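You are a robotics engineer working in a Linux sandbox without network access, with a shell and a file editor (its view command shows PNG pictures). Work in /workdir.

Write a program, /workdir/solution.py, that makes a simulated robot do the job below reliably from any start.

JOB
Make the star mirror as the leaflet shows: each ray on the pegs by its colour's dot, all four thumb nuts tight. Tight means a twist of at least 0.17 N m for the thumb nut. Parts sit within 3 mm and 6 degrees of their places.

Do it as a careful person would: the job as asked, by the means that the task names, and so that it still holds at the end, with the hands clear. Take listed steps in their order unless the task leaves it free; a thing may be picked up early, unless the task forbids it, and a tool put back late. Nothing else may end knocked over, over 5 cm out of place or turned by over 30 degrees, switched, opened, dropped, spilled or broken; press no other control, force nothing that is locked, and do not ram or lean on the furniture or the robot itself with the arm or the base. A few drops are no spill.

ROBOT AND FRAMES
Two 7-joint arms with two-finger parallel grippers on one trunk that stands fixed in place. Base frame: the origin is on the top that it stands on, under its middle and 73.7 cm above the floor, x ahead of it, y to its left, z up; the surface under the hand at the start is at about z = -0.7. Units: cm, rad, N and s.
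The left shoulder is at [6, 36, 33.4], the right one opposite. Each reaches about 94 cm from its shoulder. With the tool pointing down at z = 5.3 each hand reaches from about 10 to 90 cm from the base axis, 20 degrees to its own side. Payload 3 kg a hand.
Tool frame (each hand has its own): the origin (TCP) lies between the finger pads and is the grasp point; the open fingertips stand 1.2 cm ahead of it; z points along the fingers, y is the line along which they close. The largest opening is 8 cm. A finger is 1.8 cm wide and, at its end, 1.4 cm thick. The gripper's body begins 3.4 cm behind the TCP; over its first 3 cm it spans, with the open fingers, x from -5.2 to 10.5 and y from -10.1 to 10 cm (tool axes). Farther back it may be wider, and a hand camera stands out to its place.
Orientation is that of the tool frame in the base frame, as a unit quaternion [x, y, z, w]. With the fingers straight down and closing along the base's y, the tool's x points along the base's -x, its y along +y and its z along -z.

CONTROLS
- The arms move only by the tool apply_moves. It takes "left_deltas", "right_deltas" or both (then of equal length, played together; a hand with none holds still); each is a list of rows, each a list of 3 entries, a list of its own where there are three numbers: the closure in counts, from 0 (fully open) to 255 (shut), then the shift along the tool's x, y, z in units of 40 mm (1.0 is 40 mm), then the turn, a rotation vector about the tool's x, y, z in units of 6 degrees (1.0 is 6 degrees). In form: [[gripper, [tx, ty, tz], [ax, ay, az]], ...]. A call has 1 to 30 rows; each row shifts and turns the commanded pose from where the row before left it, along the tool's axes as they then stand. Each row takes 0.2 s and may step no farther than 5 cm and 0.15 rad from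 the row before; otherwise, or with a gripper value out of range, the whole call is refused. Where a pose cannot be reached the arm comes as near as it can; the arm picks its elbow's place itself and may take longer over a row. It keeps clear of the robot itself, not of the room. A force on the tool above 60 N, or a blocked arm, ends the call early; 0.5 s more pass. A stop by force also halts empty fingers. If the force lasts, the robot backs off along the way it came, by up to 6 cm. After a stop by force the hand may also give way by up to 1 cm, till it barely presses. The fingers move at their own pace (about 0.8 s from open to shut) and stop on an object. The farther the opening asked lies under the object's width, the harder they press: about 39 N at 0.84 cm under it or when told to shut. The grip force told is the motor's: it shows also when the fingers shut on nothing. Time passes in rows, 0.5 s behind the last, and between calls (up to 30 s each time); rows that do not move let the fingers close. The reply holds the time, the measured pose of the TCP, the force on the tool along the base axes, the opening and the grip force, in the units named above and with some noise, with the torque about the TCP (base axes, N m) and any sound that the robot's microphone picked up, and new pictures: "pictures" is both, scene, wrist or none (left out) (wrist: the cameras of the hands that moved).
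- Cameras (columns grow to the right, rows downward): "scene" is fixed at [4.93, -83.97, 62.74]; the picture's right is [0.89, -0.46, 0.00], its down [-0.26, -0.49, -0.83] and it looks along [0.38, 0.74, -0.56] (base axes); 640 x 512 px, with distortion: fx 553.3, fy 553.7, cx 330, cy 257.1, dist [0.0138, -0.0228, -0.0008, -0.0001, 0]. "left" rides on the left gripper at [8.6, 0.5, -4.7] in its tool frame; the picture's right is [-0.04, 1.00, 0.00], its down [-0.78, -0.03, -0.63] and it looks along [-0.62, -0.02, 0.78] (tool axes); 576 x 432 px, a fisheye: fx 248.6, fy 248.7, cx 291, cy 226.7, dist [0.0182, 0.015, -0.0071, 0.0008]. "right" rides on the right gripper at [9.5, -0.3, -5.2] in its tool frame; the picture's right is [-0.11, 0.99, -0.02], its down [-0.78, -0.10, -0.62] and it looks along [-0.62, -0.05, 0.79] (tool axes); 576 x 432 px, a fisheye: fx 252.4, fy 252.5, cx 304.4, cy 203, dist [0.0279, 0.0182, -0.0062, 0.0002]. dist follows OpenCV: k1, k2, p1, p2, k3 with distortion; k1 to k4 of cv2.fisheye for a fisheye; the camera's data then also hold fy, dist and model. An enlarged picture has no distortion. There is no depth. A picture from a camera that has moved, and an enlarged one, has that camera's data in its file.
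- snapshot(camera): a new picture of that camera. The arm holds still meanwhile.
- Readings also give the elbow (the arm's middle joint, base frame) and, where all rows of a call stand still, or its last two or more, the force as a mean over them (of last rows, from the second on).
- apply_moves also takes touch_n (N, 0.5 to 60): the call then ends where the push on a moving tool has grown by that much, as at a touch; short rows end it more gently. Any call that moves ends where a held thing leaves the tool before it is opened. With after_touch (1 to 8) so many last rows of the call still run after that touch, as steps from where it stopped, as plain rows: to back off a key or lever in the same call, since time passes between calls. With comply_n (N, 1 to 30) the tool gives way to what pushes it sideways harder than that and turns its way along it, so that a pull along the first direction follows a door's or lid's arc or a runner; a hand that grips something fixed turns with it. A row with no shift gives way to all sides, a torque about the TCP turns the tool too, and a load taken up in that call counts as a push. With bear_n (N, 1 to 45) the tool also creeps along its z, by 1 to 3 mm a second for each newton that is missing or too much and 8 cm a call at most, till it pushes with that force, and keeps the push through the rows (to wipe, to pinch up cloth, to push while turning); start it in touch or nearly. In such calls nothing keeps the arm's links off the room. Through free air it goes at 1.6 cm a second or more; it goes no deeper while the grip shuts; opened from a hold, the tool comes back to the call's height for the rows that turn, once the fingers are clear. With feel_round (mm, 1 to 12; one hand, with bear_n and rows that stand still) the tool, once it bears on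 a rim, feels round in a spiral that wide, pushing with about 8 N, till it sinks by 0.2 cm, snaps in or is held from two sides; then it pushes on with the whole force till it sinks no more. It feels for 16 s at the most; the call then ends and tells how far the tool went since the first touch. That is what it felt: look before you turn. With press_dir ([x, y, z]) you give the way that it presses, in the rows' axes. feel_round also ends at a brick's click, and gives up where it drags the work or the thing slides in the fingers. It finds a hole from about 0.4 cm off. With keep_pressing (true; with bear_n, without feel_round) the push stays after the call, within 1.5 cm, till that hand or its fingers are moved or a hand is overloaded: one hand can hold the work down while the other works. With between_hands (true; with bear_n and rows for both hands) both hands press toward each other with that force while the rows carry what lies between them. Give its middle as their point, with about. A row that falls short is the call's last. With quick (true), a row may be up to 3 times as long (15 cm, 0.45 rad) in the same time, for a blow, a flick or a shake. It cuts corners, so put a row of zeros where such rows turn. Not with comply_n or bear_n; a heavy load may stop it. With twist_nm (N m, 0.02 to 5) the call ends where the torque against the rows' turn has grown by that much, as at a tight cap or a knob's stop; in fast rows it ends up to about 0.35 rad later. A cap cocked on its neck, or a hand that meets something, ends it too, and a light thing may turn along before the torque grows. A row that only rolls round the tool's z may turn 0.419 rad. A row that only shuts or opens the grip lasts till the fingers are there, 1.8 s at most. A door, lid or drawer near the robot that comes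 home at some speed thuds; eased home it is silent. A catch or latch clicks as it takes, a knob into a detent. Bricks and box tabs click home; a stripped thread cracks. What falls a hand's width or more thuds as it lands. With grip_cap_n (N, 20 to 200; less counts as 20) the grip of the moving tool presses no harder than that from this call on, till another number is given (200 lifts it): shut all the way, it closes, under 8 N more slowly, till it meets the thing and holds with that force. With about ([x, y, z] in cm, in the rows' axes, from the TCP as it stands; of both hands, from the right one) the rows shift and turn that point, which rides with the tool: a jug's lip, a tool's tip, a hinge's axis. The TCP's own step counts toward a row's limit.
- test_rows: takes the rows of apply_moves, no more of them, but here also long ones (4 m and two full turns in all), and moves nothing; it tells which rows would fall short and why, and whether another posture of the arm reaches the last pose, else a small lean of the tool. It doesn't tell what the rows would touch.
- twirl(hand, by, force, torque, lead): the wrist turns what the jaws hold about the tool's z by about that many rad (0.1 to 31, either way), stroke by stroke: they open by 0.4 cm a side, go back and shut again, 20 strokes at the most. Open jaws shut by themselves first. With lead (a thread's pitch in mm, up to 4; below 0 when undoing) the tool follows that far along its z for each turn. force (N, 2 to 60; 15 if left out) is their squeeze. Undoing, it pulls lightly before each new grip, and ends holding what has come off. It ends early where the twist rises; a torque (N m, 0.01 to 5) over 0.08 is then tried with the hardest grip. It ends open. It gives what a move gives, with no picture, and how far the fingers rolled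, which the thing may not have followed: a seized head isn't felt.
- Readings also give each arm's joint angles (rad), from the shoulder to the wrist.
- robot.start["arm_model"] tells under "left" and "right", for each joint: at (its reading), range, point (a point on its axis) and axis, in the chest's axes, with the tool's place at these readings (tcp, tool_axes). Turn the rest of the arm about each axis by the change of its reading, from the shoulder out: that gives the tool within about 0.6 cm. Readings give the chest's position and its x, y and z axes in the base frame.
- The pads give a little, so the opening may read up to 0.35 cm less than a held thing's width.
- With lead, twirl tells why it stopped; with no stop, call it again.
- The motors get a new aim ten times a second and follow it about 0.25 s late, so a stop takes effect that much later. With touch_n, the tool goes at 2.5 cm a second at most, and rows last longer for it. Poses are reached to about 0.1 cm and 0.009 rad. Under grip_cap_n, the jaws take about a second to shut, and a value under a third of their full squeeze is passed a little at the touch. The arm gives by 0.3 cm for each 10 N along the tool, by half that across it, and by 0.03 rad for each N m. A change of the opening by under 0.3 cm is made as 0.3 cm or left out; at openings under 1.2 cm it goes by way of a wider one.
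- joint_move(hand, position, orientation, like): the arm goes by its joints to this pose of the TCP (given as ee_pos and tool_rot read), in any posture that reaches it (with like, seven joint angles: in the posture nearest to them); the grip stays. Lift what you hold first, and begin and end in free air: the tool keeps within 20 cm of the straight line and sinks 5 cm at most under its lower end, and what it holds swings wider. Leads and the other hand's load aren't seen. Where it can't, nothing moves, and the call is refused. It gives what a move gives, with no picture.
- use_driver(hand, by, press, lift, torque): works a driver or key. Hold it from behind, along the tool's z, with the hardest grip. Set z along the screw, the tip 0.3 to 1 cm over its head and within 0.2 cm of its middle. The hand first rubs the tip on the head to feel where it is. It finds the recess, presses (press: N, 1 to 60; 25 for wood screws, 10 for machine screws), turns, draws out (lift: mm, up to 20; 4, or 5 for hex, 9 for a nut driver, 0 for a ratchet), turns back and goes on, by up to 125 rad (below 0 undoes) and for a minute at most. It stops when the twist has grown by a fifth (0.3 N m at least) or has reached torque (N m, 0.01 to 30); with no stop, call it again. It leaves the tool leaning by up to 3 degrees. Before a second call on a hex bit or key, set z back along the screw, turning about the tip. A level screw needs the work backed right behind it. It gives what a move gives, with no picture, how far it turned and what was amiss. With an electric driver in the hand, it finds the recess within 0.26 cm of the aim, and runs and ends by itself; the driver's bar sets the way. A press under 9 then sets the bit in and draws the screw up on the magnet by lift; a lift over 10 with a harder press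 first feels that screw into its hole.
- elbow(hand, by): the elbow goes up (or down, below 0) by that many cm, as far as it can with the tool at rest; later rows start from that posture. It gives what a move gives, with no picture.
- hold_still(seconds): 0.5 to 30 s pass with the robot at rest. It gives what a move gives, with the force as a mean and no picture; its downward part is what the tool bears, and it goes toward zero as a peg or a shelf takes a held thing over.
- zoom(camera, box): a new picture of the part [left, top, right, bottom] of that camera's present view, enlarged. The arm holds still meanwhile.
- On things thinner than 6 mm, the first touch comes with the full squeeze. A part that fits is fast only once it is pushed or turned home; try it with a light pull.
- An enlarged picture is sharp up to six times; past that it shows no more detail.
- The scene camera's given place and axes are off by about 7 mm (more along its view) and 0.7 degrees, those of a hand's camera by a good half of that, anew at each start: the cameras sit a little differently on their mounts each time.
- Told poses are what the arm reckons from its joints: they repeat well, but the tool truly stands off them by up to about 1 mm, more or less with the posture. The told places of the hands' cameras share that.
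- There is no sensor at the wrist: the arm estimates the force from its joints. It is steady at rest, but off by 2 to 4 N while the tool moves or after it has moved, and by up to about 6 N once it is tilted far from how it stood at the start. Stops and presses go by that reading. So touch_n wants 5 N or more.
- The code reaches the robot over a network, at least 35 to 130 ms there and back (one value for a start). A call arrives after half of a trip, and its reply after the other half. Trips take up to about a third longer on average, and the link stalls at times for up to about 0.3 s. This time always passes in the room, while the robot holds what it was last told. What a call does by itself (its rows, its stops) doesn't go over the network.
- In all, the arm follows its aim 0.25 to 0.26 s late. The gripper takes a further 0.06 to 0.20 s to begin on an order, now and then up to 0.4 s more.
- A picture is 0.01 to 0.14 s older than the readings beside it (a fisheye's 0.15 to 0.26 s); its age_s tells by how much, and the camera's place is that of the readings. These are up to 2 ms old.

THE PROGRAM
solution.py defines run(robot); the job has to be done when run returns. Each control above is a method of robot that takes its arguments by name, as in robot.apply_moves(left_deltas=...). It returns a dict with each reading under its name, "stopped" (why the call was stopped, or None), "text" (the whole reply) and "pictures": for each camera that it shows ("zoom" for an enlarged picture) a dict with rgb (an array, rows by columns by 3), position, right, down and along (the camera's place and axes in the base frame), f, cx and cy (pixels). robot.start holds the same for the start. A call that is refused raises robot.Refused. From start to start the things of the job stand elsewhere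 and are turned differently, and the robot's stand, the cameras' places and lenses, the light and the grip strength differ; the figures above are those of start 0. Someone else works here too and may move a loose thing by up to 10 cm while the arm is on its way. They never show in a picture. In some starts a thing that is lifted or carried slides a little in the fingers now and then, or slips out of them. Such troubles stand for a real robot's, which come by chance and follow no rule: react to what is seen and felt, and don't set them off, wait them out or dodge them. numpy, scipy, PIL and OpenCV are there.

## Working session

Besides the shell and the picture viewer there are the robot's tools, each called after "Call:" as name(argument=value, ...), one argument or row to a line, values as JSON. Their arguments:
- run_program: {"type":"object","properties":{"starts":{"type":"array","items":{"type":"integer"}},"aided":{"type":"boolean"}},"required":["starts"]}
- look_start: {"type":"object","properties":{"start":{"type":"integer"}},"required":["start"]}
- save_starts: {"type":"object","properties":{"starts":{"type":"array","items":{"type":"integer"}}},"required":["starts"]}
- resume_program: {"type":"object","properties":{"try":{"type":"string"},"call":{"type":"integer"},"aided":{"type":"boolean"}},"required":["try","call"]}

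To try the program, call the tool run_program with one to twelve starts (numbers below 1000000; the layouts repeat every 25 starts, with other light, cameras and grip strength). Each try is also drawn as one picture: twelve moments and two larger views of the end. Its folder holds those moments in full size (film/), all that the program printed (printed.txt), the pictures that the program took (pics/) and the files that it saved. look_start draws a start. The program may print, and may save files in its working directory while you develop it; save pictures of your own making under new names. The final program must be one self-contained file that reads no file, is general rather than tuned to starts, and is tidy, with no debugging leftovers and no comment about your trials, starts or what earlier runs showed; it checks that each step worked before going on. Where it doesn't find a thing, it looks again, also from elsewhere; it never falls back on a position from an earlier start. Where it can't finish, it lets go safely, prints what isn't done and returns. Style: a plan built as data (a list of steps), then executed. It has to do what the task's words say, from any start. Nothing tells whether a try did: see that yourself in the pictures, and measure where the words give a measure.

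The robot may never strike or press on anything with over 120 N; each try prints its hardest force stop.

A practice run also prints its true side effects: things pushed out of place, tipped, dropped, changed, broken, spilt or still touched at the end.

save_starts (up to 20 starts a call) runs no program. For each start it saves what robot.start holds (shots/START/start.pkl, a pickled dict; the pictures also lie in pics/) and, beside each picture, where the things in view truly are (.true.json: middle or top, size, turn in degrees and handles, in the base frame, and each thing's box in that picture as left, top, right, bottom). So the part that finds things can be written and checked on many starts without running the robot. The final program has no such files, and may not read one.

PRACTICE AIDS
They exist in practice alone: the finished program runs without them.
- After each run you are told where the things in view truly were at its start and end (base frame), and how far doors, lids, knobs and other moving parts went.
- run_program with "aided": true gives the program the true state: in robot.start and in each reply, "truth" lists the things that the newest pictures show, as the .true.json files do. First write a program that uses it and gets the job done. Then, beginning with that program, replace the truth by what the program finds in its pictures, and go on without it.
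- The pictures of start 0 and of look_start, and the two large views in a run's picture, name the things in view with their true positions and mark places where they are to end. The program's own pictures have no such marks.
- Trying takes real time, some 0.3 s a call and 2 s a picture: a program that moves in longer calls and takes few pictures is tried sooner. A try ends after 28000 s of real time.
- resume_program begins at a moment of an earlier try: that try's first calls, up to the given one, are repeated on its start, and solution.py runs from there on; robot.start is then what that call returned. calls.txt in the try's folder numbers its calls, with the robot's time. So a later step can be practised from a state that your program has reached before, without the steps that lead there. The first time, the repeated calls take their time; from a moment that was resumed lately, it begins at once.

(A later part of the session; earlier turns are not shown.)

```bash
cd /workdir && cat src/a_head.py src/b_kin.py src/c_body.py
```

```text
"""Assembles the star mirror: rays, hanger strap, mirror, clamp ring and four thumb nuts.

Lengths are in cm and angles in rad. A pose is a 4 x 4 matrix in the base frame.
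"""
import copy
import itertools
from contextlib import suppress
from dataclasses import dataclass, replace

import cv2
import numpy as np
from scipy import ndimage
from scipy.optimize import least_squares
from scipy.spatial.transform import Rotation

HANDS = ("left", "right")
SIDE = {"left": 1, "right": -1}
UP = np.array([0.0, 0.0, 1.0])
DEG = np.pi / 180


class Trouble(Exception):
    """A step did not work out as planned."""


class Refusal(Trouble):
    """The robot refused a call, and nothing moved."""


# ---------------------------------------------------------------- poses

def spin(axis, angle):
    """Rotation matrices about a coordinate axis (0, 1, 2), for one angle or many."""
    angle = np.asarray(angle, float)
    i, j = (axis + 1) % 3, (axis + 2) % 3
    out = np.zeros(angle.shape + (3, 3))
    out[..., axis, axis] = 1
    out[..., i, i] = out[..., j, j] = np.cos(angle)
    out[..., j, i] = np.sin(angle)
    out[..., i, j] = -out[..., j, i]
    return out


def pose(place=(0, 0, 0), axes=np.eye(3)):
    out = np.eye(4)
    out[:3, :3], out[:3, 3] = axes, place
    return out


def flat(place, yaw=0.0):
    return pose(place, spin(2, yaw))


def inverse(frame):
    return pose(-frame[:3, :3].T @ frame[:3, 3], frame[:3, :3].T)


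def apply(frame, points):
    return np.asarray(points, float) @ frame[:3, :3].T + frame[:3, 3]


def shifted(frame, by):
    return pose(frame[:3, 3] + by, frame[:3, :3])


def nudge(six):
    """The pose made of a shift and a rotation vector."""
    return pose(six[:3], Rotation.from_rotvec(six[3:6]).as_matrix())


def gap(a, b):
    """The shift and rotation vector, in the axes of a, that take a to b."""
    step = inverse(a) @ b
    return np.r_[step[:3, 3], Rotation.from_matrix(step[:3, :3]).as_rotvec()]


def yaw_of(frame):
    return np.arctan2(frame[1, 0], frame[0, 0])


def tilt_of(frame):
    return np.arccos(np.clip(frame[2, 2], -1, 1))


def wrap(angle, period=2 * np.pi):
    return (angle + period / 2) % period - period / 2


def norm(vectors):
    return np.linalg.norm(vectors, axis=-1)


def unit(vectors):
    return vectors / (norm(vectors)[..., None] + 1e-12)


def polar(radius, angle, z=0.0):
    radius, angle, z = np.broadcast_arrays(radius, angle, z)
    return np.stack([radius * np.cos(angle), radius * np.sin(angle), z], -1)


def pointing_down(place, yaw=0.0, lean=0.0):
    """A tool pose. At yaw 0 the camera is on the robot's side; a lean over 0 raises the camera."""
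    return pose(place, spin(2, yaw) @ spin(1, np.pi + lean))


# ---------------------------------------------------------------- the arms' geometry

# Balls that cover an arm: link (7 is the tool), place in that link's frame, radius.
BALLS = np.array(
    [(0, 0, y, 0, 6.0) for y in (-7, 0, 7)]
    + [(0, 0, y, -8, 6.0) for y in (-4, 4)]
    + [(1, 0, y, z, 6.0) for y, z in ((-4, 8), (4, 8), (0, 15), (0, 22))]
    + [(3, 0, y, 0, 5.8) for y in (-5.5, 5.5)]
    + [(3, -8.25, 0, z, 5.8) for z in (6, 13, 19)]
    + [(4, 0, y, z, r) for s in (-1, 1) for y, z, r in ((7 * s, -13, 3.5), (9 * s, -7, 3.5), (7 * s, 0, 5.2))]
    + [(5, 0, 0, 0, 5.0)]
    + [(5, -8.8, 0, z, 4.7) for z in (-3.5, 2, 7)]
    + [(7, 0, y, -5.8, 2.4) for y in np.linspace(-8, 8, 7)]
    + [(7, 0, y, -9.0, 3.1) for y in np.linspace(-7.4, 7.4, 5)]
    + [(7, -4.8, y, z, 0.5) for y in (-1.8, 0, 1.8) for z in (-4.8, -8.2)]
    + [(7, -3.1, 0, -6.5, 2.2), (7, 5, 0, -8.5, 2.0), (7, 9.8, 0, -6.0, 2.3)])
# Wider balls that the robot keeps off its own bases: on the palm, the hand's two ends and the camera.
GUARDS = np.array([(7, 0, 0, -5.8, 7.3), (7, 0, 8, -5.8, 4.3), (7, 0, -8, -5.8, 4.3), (7, 9.8, 0, -6.9, 3.2)])
LINK, PLACE = np.r_[BALLS, GUARDS][:, 0].astype(int), np.r_[BALLS, GUARDS][:, 1:4]
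RADIUS, BERTH = np.r_[BALLS, 0 * GUARDS][:, 4], np.r_[0 * BALLS, GUARDS][:, 4]


class Arm:
    """Kinematics of one arm; the left one's joints count mirrored."""

    def __init__(self, model, chest):
        point, axis = np.array(model["point"]), np.array(model["axis"])
        self.shoulder = point[0] + chest
        self.sign = np.where(np.arange(7) % 2, 1, np.sign(axis[0, 2]))
        self.low, self.high = np.array(model["range"]).T
        crank = norm(point[3] - point[2])
        self.upper = np.array([crank, 0, norm(point[2] - point[1])])
        self.fore = np.array([-crank, 0, abs((point[4] - point[3]) @ axis[4])])
        hand = np.array(model["tcp"]) - point[5]
        self.hand = np.array([-norm(np.cross(hand, axis[6])), 0, abs(hand @ axis[6])])

    def links(self, joints):
        """Axes and origins of the seven links and the tool, for rows of joint angles."""
        joints = np.atleast_2d(joints) * self.sign
        axes, origin, out = np.eye(3), np.tile(self.shoulder, (len(joints), 1)), []
        for k in range(7):
            if k in (3, 4):
                origin = origin + axes @ (self.upper if k == 3 else self.fore)
            axes = axes @ spin(1 if k % 2 else 2, joints[:, k])
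            out.append((axes, origin))
        out.append((axes, origin + out[5][0] @ self.hand))
        return np.stack([a for a, _ in out], 1), np.stack([o for _, o in out], 1)

    def tool(self, joints):
        axes, origins = self.links(joints)
        return pose(origins[0, 7], axes[0, 7])

    def balls(self, joints):
        axes, origins = self.links(joints)
        return np.einsum("nbij,bj->nbi", axes[:, LINK], PLACE) + origins[:, LINK]

    def slack(self, joints):
        """How far each joint is from the nearer end of its range."""
        return np.minimum(joints - self.low, self.high - joints)

    def postures(self, tool, step=0.04):
        """The joint angles that reach a tool pose, sampled along the last joint."""
        q7 = np.arange(self.low[6], self.high[6], step) * self.sign[6]
        axes6 = tool[:3, :3] @ spin(2, -q7)
        back = self.shoulder - tool[:3, 3] + axes6 @ self.hand
        a, b = norm(self.upper), norm(self.fore)
        bend = (norm(back) ** 2 - a * a - b * b) / (2 * a * b)
        q4 = np.arccos(np.clip(bend, -1, 1)) + np.arcsin(self.upper[0] / a) - np.arcsin(self.fore[0] / b)
        v = -(spin(1, -q4) @ self.upper + self.fore)
        u = np.einsum("nij,ni->nj", axes6, back)
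        sine = -u[:, 1] / v[:, 0]
        real = (np.abs(bend) < 1) & (np.abs(sine) < 1)
        q7, q4, axes6, u, v, sine = (x[real] for x in (q7, q4, axes6, u, v, sine))
        found = []
        for q5 in (np.arcsin(sine), wrap(np.pi - np.arcsin(sine))):
            q6 = np.arctan2(v[:, 0] * np.cos(q5), v[:, 2]) - np.arctan2(u[:, 0], u[:, 2])
            q6 = wrap(q6 - 1) + 1
            m = axes6 @ spin(1, -q6) @ spin(2, -q5) @ spin(1, -q4)
            for s in (1, -1):
                q1 = np.arctan2(s * m[:, 1, 2], s * m[:, 0, 2])
                q3 = np.arctan2(s * m[:, 2, 1], -s * m[:, 2, 0])
                q2 = s * np.arccos(np.clip(m[:, 2, 2], -1, 1))
                found.append(np.stack([q1, q2, q3, q4, q5, q6, q7], 1) * self.sign)
        found = np.concatenate(found)
        return found[self.slack(found).min(1) > 0]

    def follow(self, joints, places, axes):
        """Moves each posture as little as possible onto a tool pose; also tells which got there."""
        joints = np.array(np.atleast_2d(joints), float)
        for _ in range(7):
            link_axes, origins = self.links(joints)
            turn = Rotation.from_matrix(axes @ link_axes[:, 7].transpose(0, 2, 1)).as_rotvec()
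            miss = np.c_[(places - origins[:, 7]) / 40, turn]
            about = link_axes[:, np.arange(7), :, [2, 1, 2, 1, 2, 1, 2]].transpose(1, 0, 2) * self.sign[:, None]
            rates = np.concatenate([np.cross(about, origins[:, 7:] - origins[:, :7]) / 40, about], 2)
            square = rates.transpose(0, 2, 1) @ rates + 1e-4 * np.eye(6)
            step = (rates @ np.linalg.solve(square, miss[..., None]))[..., 0]
            joints += step / np.maximum(1, np.abs(step).max(1, keepdims=True) / 0.4)
        return joints, norm(miss) < 2e-3


# ---------------------------------------------------------------- moving

TIP = 1.2           # from the TCP to the fingertips
FINGER_WIDTH, FINGER_DEPTH = 1.8, 1.4
TABLE = -0.7        # about where the table top is
TOUCH = 6           # N; the push that counts as a touch
STILL = [0.0, 0.0, 0.0]
LOOKOUT_SHIFTS = ((0, 0, 0), (7, -6, -6), (2, 3, -10))


class Body:
    """Moves both arms and keeps them clear of each other and of the room."""

    def __init__(self, robot):
        self.robot = robot
        self.now = dict(robot.start)
        chest = np.array(self.now["chest position"])
        self.arms = {hand: Arm(self.now["arm_model"][hand], chest) for hand in HANDS}
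        self.aim = {hand: self.tool(hand) for hand in HANDS}
        self.closure = dict.fromkeys(HANDS, 0)
        self.load = {hand: np.zeros((0, 3)) for hand in HANDS}
        self.room = None        # the backboard's pose, which tells where the mat, leaflet and walls are
        self.clutter = []       # the centre, radius and top of each loose part
        self.rested = True
        self.random = np.random.default_rng(0)

    def call(self, name, **arguments):
        try:
            reply = getattr(self.robot, name)(**arguments)
        except self.robot.Refused as refusal:
            raise Refusal(str(refusal)) from refusal
        self.now.update(reply)
        self.rested = name in ("hold_still", "snapshot", "zoom")
        return reply

    def tool(self, hand):
        return pose(self.now[hand + "_ee_pos"], Rotation.from_quat(self.now[hand + "_tool_rot"]).as_matrix())

    def joints(self, hand):
        return np.array(self.now[hand + "_joint angles"])

    def width(self, hand):
        return self.now[hand + "_width"]

    def twist(self, hand):
        return self.now[hand + "_moment"][2]

    def clearance(self, hand, joints):
        """The room that each posture leaves beyond the safety margins; below 0 is too close."""
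        other = HANDS[hand == "left"]
        balls = self.arms[hand].balls(joints)
        outer, upper = LINK >= 4, LINK <= 1

        def from_post(centre, radius, top):
            return np.hypot(np.maximum(norm(balls[..., :2] - centre[:2]) - radius, 0), np.maximum(balls[..., 2] - top, 0))

        def from_base(shoulder):
            column = from_post(shoulder, 0, shoulder[2]) - 8.6 - BERTH
            return np.minimum(column, from_post(shoulder - (7, 0, 0), 0, 4) - 12.5)

        def from_balls(mine, centres, radii):
            return (norm(mine[:, :, None] - centres[:, None]) - radii).min(2)

        own = np.where(upper, np.inf, from_base(self.arms[hand].shoulder))
        own[:, outer] = np.minimum(own[:, outer], from_balls(balls[:, outer], balls[:, upper], RADIUS[upper] + 5))
        shelf = np.minimum(76, 91 - balls[..., 0] / 2) - balls[..., 2]
        gaps = [own, shelf, from_post((0, 0), 0, 90) - 8, from_base(self.arms[other].shoulder),
                from_balls(balls, self.arms[other].balls(self.joints(other)), RADIUS + 4),
                norm(balls - self.tool(other)[:3, 3]) - 9]
        if self.room is not None:
            x, y, z = np.moveaxis(apply(inverse(self.room), balls), -1, 0)
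            centre = self.room[:3, 3]
            leaflet = np.maximum.reduce([0.82 * (15.5 - x) + 0.57 * (z + 1.5), np.abs(y) - 29, z - 30])
            mat = norm(np.maximum(np.stack([np.abs(x) - 16.5, np.abs(y) - 43.5, z - 0.2], -1), 0))
            posts = self.clutter + [(centre, 14.5, centre[2] + 0.6), (centre, 9.6, centre[2] + 1.0)]
            posts += [(stud, 1.4, centre[2] + 2.6) for stud in apply(self.room, polar(STUD_CIRCLE, STUD_ANGLES))]
            ground = np.minimum.reduce([z + 1.9, mat] + [from_post(*post) for post in posts])
            gaps += [leaflet, 34 - x, 58 - y, RADIUS + 3 * (ground - RADIUS)]
        return (np.minimum.reduce(gaps) - RADIUS).min(1)

    def stances(self, hand, way, count=4):
        """Good postures for the first pose of a way, from which the arm can follow all of it.

        Returns (cost, joints) pairs, the best first.
        """
        arm = self.arms[hand]
        first = arm.postures(way[0])
        first = first[(arm.slack(first).min(1) > 0.04) & (np.abs(first[:, [0, 2]]).max(1) < 2.3)]
        first = first[::len(first) // 90 + 1]
        joints, room, slack = first, np.full(len(first), np.inf), np.full(first.shape, np.inf)
        for tool in way:
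            if not len(first):
                return []
            joints, reached = arm.follow(joints, tool[:3, 3], tool[:3, :3])
            room, slack = np.minimum(room, self.clearance(hand, joints)), np.minimum(slack, arm.slack(joints))
            keep = reached & (room > 0) & (slack.min(1) > 0.04) & (joints[:, 3] > 0.75)
            first, joints, room, slack = first[keep], joints[keep], room[keep], slack[keep]
        cost = (np.maximum(0, 3 - room) + 6 * np.maximum(0, 0.3 - slack).sum(1) + first[:, 2] ** 2
                + 0.4 * first[:, 4] ** 2 + 3 * np.maximum(0, 1.3 - first[:, 3])
                + 0.1 * np.abs(first - self.joints(hand)).sum(1))
        best = []
        for k in np.argsort(cost):
            if len(best) < count and all(np.abs(first[k] - taken).max() > 0.3 for _, taken in best):
                best.append((cost[k], first[k]))
        return best

    def effort(self, hand, way):
        stances = self.stances(hand, way, 1)
        return stances[0][0] if stances else np.inf

    def easiest(self, hand, ways):
        return min(ways, key=lambda way: self.effort(hand, way))

    def tip_corners(self, hand):
        reach = self.width(hand) / 2 + FINGER_DEPTH
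        return np.array([(x * FINGER_WIDTH / 2, y * reach, TIP) for x in (-1, 1) for y in (-1, 1)])

    def fingertips(self, hand):
        return apply(self.tool(hand), self.tip_corners(hand))

    def lowest(self, hand, joints):
        """The height of the lowest point of the fingers and of what they hold."""
        axes, origins = self.arms[hand].links(joints)
        return origins[:, 7, 2] + (axes[:, 7, 2] @ np.vstack([self.tip_corners(hand), self.load[hand]]).T).min(1)

    def passable(self, hand, start, end, floor, ceiling, room):
        """Whether an even move of the joints keeps clear, within a band of heights, and near a straight line."""
        between = np.linspace(start, end, int(np.abs(end - start).max() / 0.06) + 2)
        low, places = self.lowest(hand, between), self.arms[hand].links(between)[1][:, 7]
        direct = norm(places - np.linspace(places[0], places[-1], len(places))).max() < 17
        return (direct and max(floor, min(low[0], low[-1]) - 3) <= low.min() and low.max() <= ceiling
                and self.clearance(hand, between).min() >= room)

    def route(self, hand, end, tries):
        """A few postures that lead to the given one through free air, or None.

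        Paths grow at random from both ends until two of them can be joined.
        """
        arm, ends = self.arms[hand], np.array([self.joints(hand), end])
        heights = self.lowest(hand, ends)
        floor = min(heights.min() - 0.5, TABLE + (5.5 if self.room is not None else 30))
        room = min(0, self.clearance(hand, ends).min() - 0.1)
        box = np.maximum(ends.min(0) - 0.7, arm.low + 0.05), np.minimum(ends.max(0) + 0.7, arm.high - 0.05)
        trees = [[ends[0]]], [[ends[1]]]

        def free(a, b):
            return self.passable(hand, a, b, floor, heights.max() + 4 + k / 20, room)

        def nearest(tree, joints):
            return tree[np.argmin(norm([path[-1] for path in tree] - joints))]

        for k in range(tries):
            grown, other = trees[k % 2], trees[1 - k % 2]
            if k:
                lure = self.random.uniform(*box)
                path = nearest(grown, lure)
                joints = path[-1] + self.random.uniform(0.2, 1) * unit(lure - path[-1])
                if arm.slack(joints).min() < 0.04 or not free(path[-1], joints):
                    continue
                grown.append(path + [joints])
            path = nearest(other, grown[-1][-1])
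            if free(grown[-1][-1], path[-1]):
                way, kept = (grown[-1] + path[::-1])[::(-1) ** k], []
                while len(way) > 1:
                    way = way[max([1] + [j for j in range(2, len(way)) if free(way[0], way[j])]):]
                    kept.append(way[0])
                return kept
        return None

    def swing(self, hand, joints, halvings=4):
        """Moves the joints evenly to a posture; in shorter stretches, if the robot finds no way at once."""
        tool = self.arms[hand].tool(joints)
        try:
            reply = self.call("joint_move", hand=hand, position=tool[:3, 3].tolist(), like=joints.tolist(),
                              orientation=Rotation.from_matrix(tool[:3, :3]).as_quat().tolist())
        except Refusal:
            if not halvings:
                raise
            for end in ((self.joints(hand) + joints) / 2, joints):
                self.swing(hand, end, halvings - 1)
            return
        self.aim[hand] = self.tool(hand) if reply["stopped"] else tool
        if reply["stopped"]:
            raise Trouble(reply["stopped"])

    def travel(self, hand, way):
        """Takes the hand to the first pose of a way, in a posture that suits the rest of it."""
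        stances = self.stances(hand, way)
        for tries, (_, end) in itertools.product((300, 1500), stances):
            route = self.route(hand, end, tries)
            try:
                for joints in route or []:
                    self.swing(hand, joints)
            except Refusal:
                continue
            if route:
                return
        raise Trouble(f"the {hand} arm finds no clear way to {np.round(way[0][:3, 3])}")

    def rows(self, hand, goal, step):
        start = self.aim[hand]
        whole = gap(start, goal)
        count = int(max(norm(whole[:3]) / step, norm(whole[3:]) / 0.1)) + 1
        marks = [start @ nudge(whole * k / count) for k in range(count + 1)]
        steps = [gap(a, b) for a, b in zip(marks, marks[1:])]
        return [[self.closure[hand], (s[:3] / 4).tolist(), (s[3:] / (6 * DEG)).tolist()] for s in steps]

    def slide(self, hand, goal, step=1.5, touch=None):
        """Moves the tool in a straight line. With touch (N), tells whether it met something."""
        start, rows = self.aim[hand], self.rows(hand, goal, step)
        options = {"touch_n": touch} if touch else {}
        for k in range(0, len(rows), 30):
            stopped = self.call("apply_moves", **{hand + "_deltas": rows[k:k + 30]}, **options)["stopped"]
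            if stopped:
                whole, done = gap(start, goal), gap(start, self.tool(hand))
                self.aim[hand] = start @ nudge(whole * (done @ whole) / (whole @ whole + 1e-9))
                if touch and "as was asked" in stopped:
                    return True
                raise Trouble(stopped)
        short = norm(gap(goal, self.tool(hand))[:3]) > (1.0 if touch else 0.5)
        self.aim[hand] = self.tool(hand) if short else goal
        if short:
            raise Trouble(f"the {hand} arm fell short of {np.round(goal[:3, 3], 1)}")
        return False

    def settle(self, hand, goal):
        """Brings the tool as near to a pose in free air as the motors' steps allow.

        Returns the pose that had to be commanded for that.
        """
        self.slide(hand, goal)
        for _ in range(4):
            miss = goal[:3, 3] - self.tool(hand)[:3, 3]
            far = np.abs(miss) > (0.055, 0.055, 0.1)
            if not far.any():
                break
            self.slide(hand, shifted(self.aim[hand], far * (miss - 0.025 * np.sign(miss))))
        return self.aim[hand]

    def roll(self, hand, angle):
        """Turns the tool about its own axis."""
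        count = int(abs(angle) / 0.4) + 1
        row = [self.closure[hand], STILL, [0.0, 0.0, angle / count / (6 * DEG)]]
        stopped = self.call("apply_moves", **{hand + "_deltas": [row] * count})["stopped"]
        self.aim[hand] = self.aim[hand] @ flat((0, 0, 0), angle)
        if stopped or norm(gap(self.aim[hand], self.tool(hand))[3:]) > 0.1:
            self.aim[hand] = self.tool(hand)
            raise Trouble(stopped or f"the {hand} wrist can turn no farther")

    def wait(self, hand, **options):
        self.call("apply_moves", **{hand + "_deltas": [[self.closure[hand], STILL, STILL]]}, **options)

    def rest(self, hand):
        """Lets the arm come to rest, since a picture is a little older than the readings."""
        if not self.rested:
            self.wait(hand)

    def open_to(self, hand, width, **options):
        closure = int(round(np.clip(255 * (1 - width / 8), 0, 255)))
        if closure != self.closure[hand] or abs(self.width(hand) - width) > 0.2:
            self.closure[hand] = closure
            self.wait(hand, **options)

    def park(self, shift=(0, 0, 0)):
        """Takes each hand up on its own side, with its camera facing the table.

        As long as the room is unknown, an arm that is stretched out draws straight back.
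        """
        middle = 0 if self.room is None else self.room[1, 3]
        for hand in sorted(HANDS, key=lambda hand: SIDE[hand] * (self.tool(hand)[1, 3] - middle)):
            place = np.array([27, SIDE[hand] * max(34, 26 + SIDE[hand] * middle), 43]) + shift
            lookout, now = pointing_down(place, 0, 20 * DEG), self.tool(hand)[:3, 3]
            if self.room is None and now[0] > 30:
                self.slide(hand, lookout, 3)
            elif norm(now - place) > 1:
                self.travel(hand, [lookout])

    def rise(self, hand, height):
        """Lifts the fingers and their load straight up to a height, if they are under it."""
        lack = height - self.lowest(hand, self.joints(hand))[0]
        if lack > 0.3:
            self.slide(hand, shifted(self.aim[hand], lack * UP))
```

```bash
cd /workdir && cat src/d_shape.py src/e_kit.py src/f_vision.py
```

```text
# ---------------------------------------------------------------- shapes

def disc(radius, centre=(0, 0)):
    return lambda p: norm(p - centre[:2]) - radius


def stick(start, end, radius):
    start, run = np.array(start, float), np.subtract(end, start)
    return lambda p: norm(p - start - np.clip((p - start) @ run / (run @ run), 0, 1)[..., None] * run) - radius


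def polygon(sides, radius):
    """A regular polygon with a corner on the x axis."""
    pitch = 2 * np.pi / sides
    return lambda p: (norm(p) * np.cos(np.arctan2(p[..., 1], p[..., 0]) % pitch - pitch / 2)
                      - radius * np.cos(pitch / 2))


def beyond(x, side):
    return lambda p: side * (x - p[..., 0])


def joined(*outlines):
    return lambda p: np.minimum.reduce([outline(p) for outline in outlines])


def without(outline, *cuts):
    return lambda p: np.maximum.reduce([outline(p)] + [-cut(p) for cut in cuts])


def trace(outline, low, high, spacing):
    """Points on an outline (a signed distance function) and their outward normals."""
    def slope(p):
        return unit(np.stack([outline(p + d) - outline(p - d) for d in 1e-4 * np.eye(2)], -1))

    axes = [np.arange(a - spacing, b + spacing, spacing) for a, b in zip(low, high)]
    points = np.stack(np.meshgrid(*axes), -1).reshape(-1, 2)
    points = points[np.abs(outline(points)) < spacing / 2]
    points -= outline(points)[:, None] * slope(points)
    normals = slope(points)
    along = 0.03 * normals[:, ::-1] * (1, -1)
    smooth = np.abs([outline(points + along), outline(points - along)]).max(0) < 0.005
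    return points[smooth], normals[smooth]


def box_span(starts, ways, low, high):
    """Where rays enter and leave a box."""
    ways = np.where(np.abs(ways) < 1e-9, 1e-9, ways)
    a, b = (low - starts) / ways, (high - starts) / ways
    return np.maximum(np.minimum(a, b).max(-1), 0), np.maximum(a, b).min(-1)


class Shape:
    """A solid made of flat layers (bottom, top, outline), with marks (outlines) on its top.

    Only the first traced layers have edges. A side seen flatter than glancing (rad) just mirrors the ground.
    """

    def __init__(self, low, high, layers, marks=(), spacing=0.12, traced=None, glancing=-1.0):
        self.glancing = glancing
        self.low = np.array([*low, min(layer[0] for layer in layers)])
        self.high = np.array([*high, max(layer[1] for layer in layers)])
        self.cell = max(self.high[0] - self.low[0], 3) / 1100
        grid = np.stack(np.meshgrid(*[np.arange(a, b + self.cell, self.cell) for a, b in zip(low, high)],
                                    indexing="ij"), -1)
        self.under, self.over = np.full(grid.shape[:2], np.inf), np.full(grid.shape[:2], -np.inf)
        for bottom, top, outline in layers:
            inside = outline(grid) < 0
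            self.under[inside] = np.minimum(self.under[inside], bottom)
            self.over[inside] = np.maximum(self.over[inside], top)
        edges = []
        for bottom, top, outline in layers[:traced]:
            points, normals = (np.pad(x, ((0, 0), (0, 1))) for x in trace(outline, low, high, spacing))
            for z, side in ((top, 1), (bottom, -1)):
                at, across = points + z * UP, 0.025 * (normals - side * UP)
                sharp = ~self.holds(at + across) & ~self.holds(at - across)
                edges.append(np.c_[at, normals, np.full((len(at), 2), (side, 0))][sharp])
        for outline in marks:
            points, normals = (np.pad(x, ((0, 0), (0, 1))) for x in trace(outline, low, high, spacing))
            edges.append(np.c_[points + self.high[2] * UP, normals, np.ones((len(points), 2))])
        edges = np.concatenate(edges)
        self.points, self.normals, self.sides, self.marked = edges[:, :3], edges[:, 3:6], edges[:, 6], edges[:, 7] > 0

    def scaled(self, by):
        other = copy.copy(self)
        for name in ("low", "high", "cell", "under", "over", "points"):
            setattr(other, name, getattr(self, name) * by)
        return other

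    @property
    def middle(self):
        return (self.low + self.high) / 2

    @property
    def radius(self):
        return (self.high[0] - self.low[0]) / 2

    def cells(self, points):
        index = np.rint((points[..., :2] - self.low[:2]) / self.cell).astype(int)
        return tuple(np.moveaxis(np.clip(index, 0, np.array(self.over.shape) - 1), -1, 0))

    def holds(self, points):
        cells = self.cells(points)
        return (self.under[cells] < points[..., 2]) & (points[..., 2] < self.over[cells])

    def stops(self, starts, ways, length=np.inf):
        """Which rays run into the solid."""
        enter, leave = box_span(starts, ways, self.low, self.high)
        leave = np.minimum(leave, length)
        hit = enter < leave
        steps = enter[hit, None] + (leave - enter)[hit, None] * np.linspace(0.05, 1, 24) ** 1.5
        hit[hit] = self.holds(starts[hit, None] + steps[..., None] * ways[hit, None]).any(1)
        return hit

    def face(self):
        """Points spread over the upper side."""
        i, j = (60 * k for k in np.nonzero(self.over[::60, ::60] > -np.inf))
        return np.c_[self.low[0] + i * self.cell, self.low[1] + j * self.cell, self.over[i, j] + 0.01]

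    def facing(self, eye):
        """The edge points that an eye sees, their normals, points just outside them, and their fades.

        A fade is 1 where the solid's colour ends at the edge, -1 where it begins, else 0.
        """
        beside = self.points + 1.5 * self.cell * (self.normals + self.sides[:, None] * UP)
        ways = eye - beside
        clear = ~self.stops(beside, ways) & ((self.sides > 0) | ((unit(ways) * self.normals).sum(1) > self.glancing))
        rim = ((ways * self.normals).sum(1) > 0) != (ways[:, 2] * self.sides > 0)
        rim &= ~self.stops(beside, -ways)
        return self.points[clear], self.normals[clear], beside[clear], np.where(self.marked, -1, rim)[clear]


# ---------------------------------------------------------------- the kit
# Nominal sizes; the kit's true scale is measured on the backboard.

STUD_CIRCLE, STUD_HEIGHT, PEG_HEIGHT = 4.4, 2.1, 0.9
RAY_SEAT, STRAP_PEG, RAY_DOT, STRAP_DOT = 7.4, 9.0, 9.5, 10.2
PLY, RING_HEIGHT, MIRROR_HEIGHT, NUT_HEIGHT, BOARD_HEIGHT = 0.38, 0.6, 1.62, 1.3, 0.9
ROUND = 3600
RAY_ANGLES = (np.arange(8) + 0.5) * np.pi / 4
STUD_ANGLES = np.arange(4) * np.pi / 2


def board_shape():
    """The backboard's face is at height 0 and its x axis points at the brown dot."""
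    dots = joined(disc(0.395, (STRAP_DOT, 0)), *[disc(0.44, p) for p in polar(RAY_DOT, RAY_ANGLES)])
    return Shape((-11.5, -11.5), (11.5, 11.5), [(-BOARD_HEIGHT, 0, polygon(8, 11.368))],
                 [dots, without(disc(2.708), disc(2.585))], spacing=0.22)


def ray_shape():
    """The origin is between the two holes and the fork points along x."""
    stem = stick((-3.84, 0), (6.15, 0), 0.666)
    fork = joined(*[stick((1.3, 0), (5.59, y), 0.666) for y in (-2.468, 2.468)])
    return Shape((-4.6, -3.25), (6.9, 3.25),
                 [(0, PLY / 2, without(stem, disc(0.25, (-0.8, 0)), disc(0.25, (0.8, 0)))),
                  (PLY / 2, PLY, joined(without(stem, beyond(-1.45, 1)), without(fork, beyond(1.45, -1))))])


def strap_shape():
    """The origin is at the middle hole and the eye points along x."""
    body = joined(stick((-4.646, 0), (3.9, 0), 0.554), disc(1.2, (3.9, 0)))
    return Shape((-5.3, -1.3), (5.2, 1.3),
                 [(0, PLY, without(body, disc(0.595, (3.9, 0)), disc(0.25), disc(0.295, (-4.6, 0))))])


def ring_shape():
    holes = [disc(0.3, p) for p in polar(STUD_CIRCLE, STUD_ANGLES)]
    return Shape((-5.9, -5.9), (5.9, 5.9), [(0, RING_HEIGHT, without(disc(5.8), disc(2.395), *holes))])


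def mirror_shape():
    return Shape((-2.8, -2.8), (2.8, 2.8),
                 [(0, PLY, disc(2.7)), (PLY, MIRROR_HEIGHT, disc(2.1)), (PLY, 1.3, disc(2.3))], [disc(2.04)], traced=1)


def nut_shape():
    return Shape((-1.3, -1.3), (1.3, 1.3),
                 [(0.4, NUT_HEIGHT, without(polygon(12, 1.252), disc(0.281))), (0, 0.45, disc(0.6))],
                 spacing=0.07, traced=1, glancing=0.35)


@dataclass
class Grip:
    """A way to hold a part, in the part's frame."""
    place: tuple            # between the fingertips
    yaw: float
    width: float
    highest: float          # the fingertips hold the part up to this height
    cost: float = 0.0

    def tool(self, scale, lean=0.0):
        """The tool's pose that brings the lowest edge of the fingertips to the place."""
        sine, cosine = abs(np.sin(lean)), np.cos(lean)
        back, up = max(0, TIP * sine - FINGER_WIDTH / 2 * cosine), TIP * cosine + FINGER_WIDTH / 2 * sine
        return pointing_down(np.multiply(self.place, scale) + polar(back, self.yaw, up), self.yaw, lean)


def both_ways(place, yaw, *rest):
    return [Grip(place, yaw + turn, *rest) for turn in (0, np.pi)]


@dataclass(eq=False)
class Kind:
    name: str
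    colour: str
    shape: Shape
    folds: int              # how many times it looks the same in a full turn
    grips: list = ()
    caught: float = 0.0     # within this height over its seat, the pegs or studs are through its holes
    count: int = 1
    glossy: bool = False    # glare may hide its colour
    tipping: float = 0.0    # it may be set down on its rim, tilted by this share of the hand's lean

    def scaled(self, by):
        return replace(self, shape=self.shape.scaled(by))


def make_kit():
    ray = ray_shape()
    ray_grips = both_ways((0.25, 0, -0.25), 0, 1.33, 0.06) + both_ways((-1.85, 0, -0.2), 0, 1.33, 0.18, 2)
    strap_grips = both_ways((-0.5, 0, -0.2), 0, 1.11, 0.18)
    ring_grips = both_ways(polar(4.0, np.pi / 4, 0.05), -np.pi / 4, 3.55, 0.3)
    kinds = [Kind("backboard", "white", board_shape(), 8),
             Kind("pink ray", "pink", ray, 1, ray_grips, 0.55, count=4),
             Kind("teal ray", "teal", ray, 1, ray_grips, 0.55, count=4),
             Kind("hanger strap", "brown", strap_shape(), 1, strap_grips, 0.55),
             Kind("clamp ring", "yellow", ring_shape(), 4, ring_grips, 1.5),
             Kind("mirror", "yellow", mirror_shape(), ROUND, [Grip((0, 0, 0.55), 0, 4.6, 1.0)], 0.25,
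                  glossy=True, tipping=0.25),
             Kind("thumb nut", "yellow", nut_shape(), 12, [Grip((0, 0, 0.55), np.pi / 12, 2.42, 1.05)], 1.0,
                  count=4, glossy=True)]
    return {kind.name: kind for kind in kinds}


# ---------------------------------------------------------------- seeing

HUES = {"pink": (336, 22), "teal": (186, 26), "brown": (22, 16), "yellow": (43, 19)}


class View:
    """A hand camera's picture, with the poses of the camera and of the tool that carries it."""

    def __init__(self, picture, camera, width):
        self.rgb = picture["rgb"].astype(np.float32)
        self.focal = np.array([picture["f"], picture.get("fy", picture["f"])])
        self.centre = np.array([picture["cx"], picture["cy"]]) - 0.5
        self.fisheye = picture.get("dist")
        self.camera, self.width = camera, width
        self.tool = camera.told(picture) @ inverse(camera.told_mount)
        self.soft = cv2.GaussianBlur(self.rgb, (0, 0), 0.7)
        self.tints = {}

    @property
    def frame(self):
        return self.tool @ self.camera.mount

    def pixels(self, seen):
        """Pixels of points given in the camera's axes."""
        if self.fisheye is None:
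            return self.centre + self.focal * seen[..., :2] / np.maximum(seen[..., 2:], 0.1)
        angle = np.arctan2(norm(seen[..., :2]), seen[..., 2])
        angle = angle * np.polyval([*self.fisheye[::-1], 1], angle ** 2)
        return self.centre + self.focal * angle[..., None] * unit(seen[..., :2])

    def project(self, points):
        return self.pixels(apply(inverse(self.frame), points))

    def shows(self, pixels, margin=3):
        inside = ((pixels > margin) & (pixels < np.array(self.rgb.shape[1::-1]) - 1 - margin)).all(-1)
        return inside if self.fisheye is None else inside & (norm(pixels - self.centre) < 265)

    def magnification(self, point):
        """Pixels to the cm, across the line of sight."""
        return norm(self.project(point + 0.1 * self.frame[:3, 0]) - self.project(point)) / 0.1

    @staticmethod
    def sample(image, pixels):
        return cv2.remap(image, np.clip(pixels, -9, 9999).astype(np.float32), None, cv2.INTER_LINEAR,
                         borderMode=cv2.BORDER_REPLICATE)

    def tint(self, colour):
        """How strongly each pixel shows a colour, from 0 to 1."""
        if colour not in self.tints:
            hue, depth, value = cv2.split(cv2.cvtColor(self.soft / self.camera.white + 2, cv2.COLOR_RGB2HSV))
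            if colour == "white":
                self.tints[colour] = (1 - depth) * value / np.percentile(value, 98)
            else:
                middle, spread = HUES[colour]
                self.tints[colour] = depth * np.clip((spread + 8 - np.abs(wrap(hue - middle, 360))) / 8, 0, 1)
        return self.tints[colour]

    def behind_hand(self, points):
        """Which points the gripper hides."""
        starts = apply(inverse(self.tool), points)
        ways, half = self.camera.mount[:3, 3] - starts, self.width / 2
        hidden = np.less(*box_span(starts, ways, (-3.3, -10.5, -12), (3.3, 10.5, -3.2)))
        for side in ((1, 1, 1), (1, -1, 1)):
            for low, high in (((-1.0, half - 0.08, -0.9), (1.0, half + 1.6, TIP + 0.1)),
                              ((-1.2, half + 0.4, -3.4), (1.2, half + 2.9, -0.3))):
                hidden |= np.less(*box_span(starts * side, ways * side, low, high))
        return hidden

    def hides(self, points, others):
        """Which points the gripper or other things, given as (shape, frame) pairs, hide."""
        hidden = self.behind_hand(points)
        for shape, frame in others:
            starts = apply(inverse(frame), points)
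            hidden |= shape.stops(starts, apply(inverse(frame), self.frame[:3, 3]) - starts, 1)
        return hidden

    def outline(self, shape, frame, others=()):
        """The edge points of a shape that are in sight: points, pixels, normals and fades."""
        points, normals, beside, fades = shape.facing(apply(inverse(frame), self.frame[:3, 3]))
        pixels, beside = self.project(apply(frame, points)), apply(frame, beside)
        along = self.project(apply(frame, points + 0.01 * np.cross(UP, normals))) - pixels
        across = unit(along[:, ::-1] * (1, -1))
        across *= np.where((across * (self.project(beside) - pixels)).sum(1) < 0, -1, 1)[:, None]
        clear = self.shows(pixels) & ~self.hides(beside, others)
        return points[clear], pixels[clear], across[clear], fades[clear]

    def edges(self, kind, frame, reach, others=()):
        """Pairs a thing's edge points with the picture's edges up to reach (cm) beside them."""
        points, pixels, across, fades = self.outline(kind.shape, frame, others)
        if not len(points):
            return Edges(self, points, pixels, across, np.zeros(0))
        span = np.clip(reach * self.magnification(apply(frame, kind.shape.middle)), 2.5, 40)
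        offsets = np.arange(-np.ceil(span) - 3, np.ceil(span) + 3.1, 0.5)
        line = pixels[:, None] + offsets[:, None] * across[:, None]
        along = (across[:, ::-1] * (1, -1))[:, None]
        profile = np.mean([self.sample(self.soft, line + k * along) for k in (-2, -1, 0, 1, 2)], 0)
        slope = norm(np.roll(profile, -2, 1) - np.roll(profile, 2, 1))
        strength = slope ** 2 / (slope ** 2 + (4 + 0.06 * profile.max(-1)) ** 2)
        tint = self.sample(self.tint(kind.colour), line)
        fading = fades[:, None] * (np.roll(tint, 5, 1) - np.roll(tint, -5, 1)) / 0.15
        strength *= np.where(fades[:, None], np.clip(fading, 0.45 if kind.glossy else 0.3, 1), 0.8)
        before, after = np.roll(slope, 1, 1), np.roll(slope, -1, 1)
        strength *= (slope > before) & (slope >= after) & (np.abs(offsets) <= span)
        pick = np.arange(len(points)), np.argmax(strength * np.exp(-(offsets / span) ** 2), 1)
        fine = 0.25 * (after - before)[pick] / np.maximum((2 * slope - before - after)[pick], 1e-6)
        found = pixels + (offsets[pick[1]] + np.clip(fine, -0.3, 0.3))[:, None] * across
        return Edges(self, points, found, across, np.where(strength[pick] > 0.12, strength[pick], 0))


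@dataclass
class Edges:
    view: View
    points: np.ndarray
    pixels: np.ndarray
    across: np.ndarray
    weights: np.ndarray

    def misses(self, seen_as, scale=1.0):
        """How many pixels each edge is off, for a pose of the thing in the camera's axes."""
        return ((self.view.pixels(apply(seen_as, self.points * scale)) - self.pixels) * self.across).sum(1)


class Camera:
    """A hand camera, whose told mount and colour cast are corrected on the backboard."""

    def __init__(self, picture, tool):
        self.told_mount = inverse(tool) @ self.told(picture)
        self.mount = self.told_mount
        self.white = np.ones(3, np.float32)
        self.lens = View(picture, self, 0)

    @staticmethod
    def told(picture):
        axes = np.array([picture["right"], picture["down"], picture["along"]]).T
        return pose(picture["position"], Rotation.from_matrix(axes).as_matrix())
```

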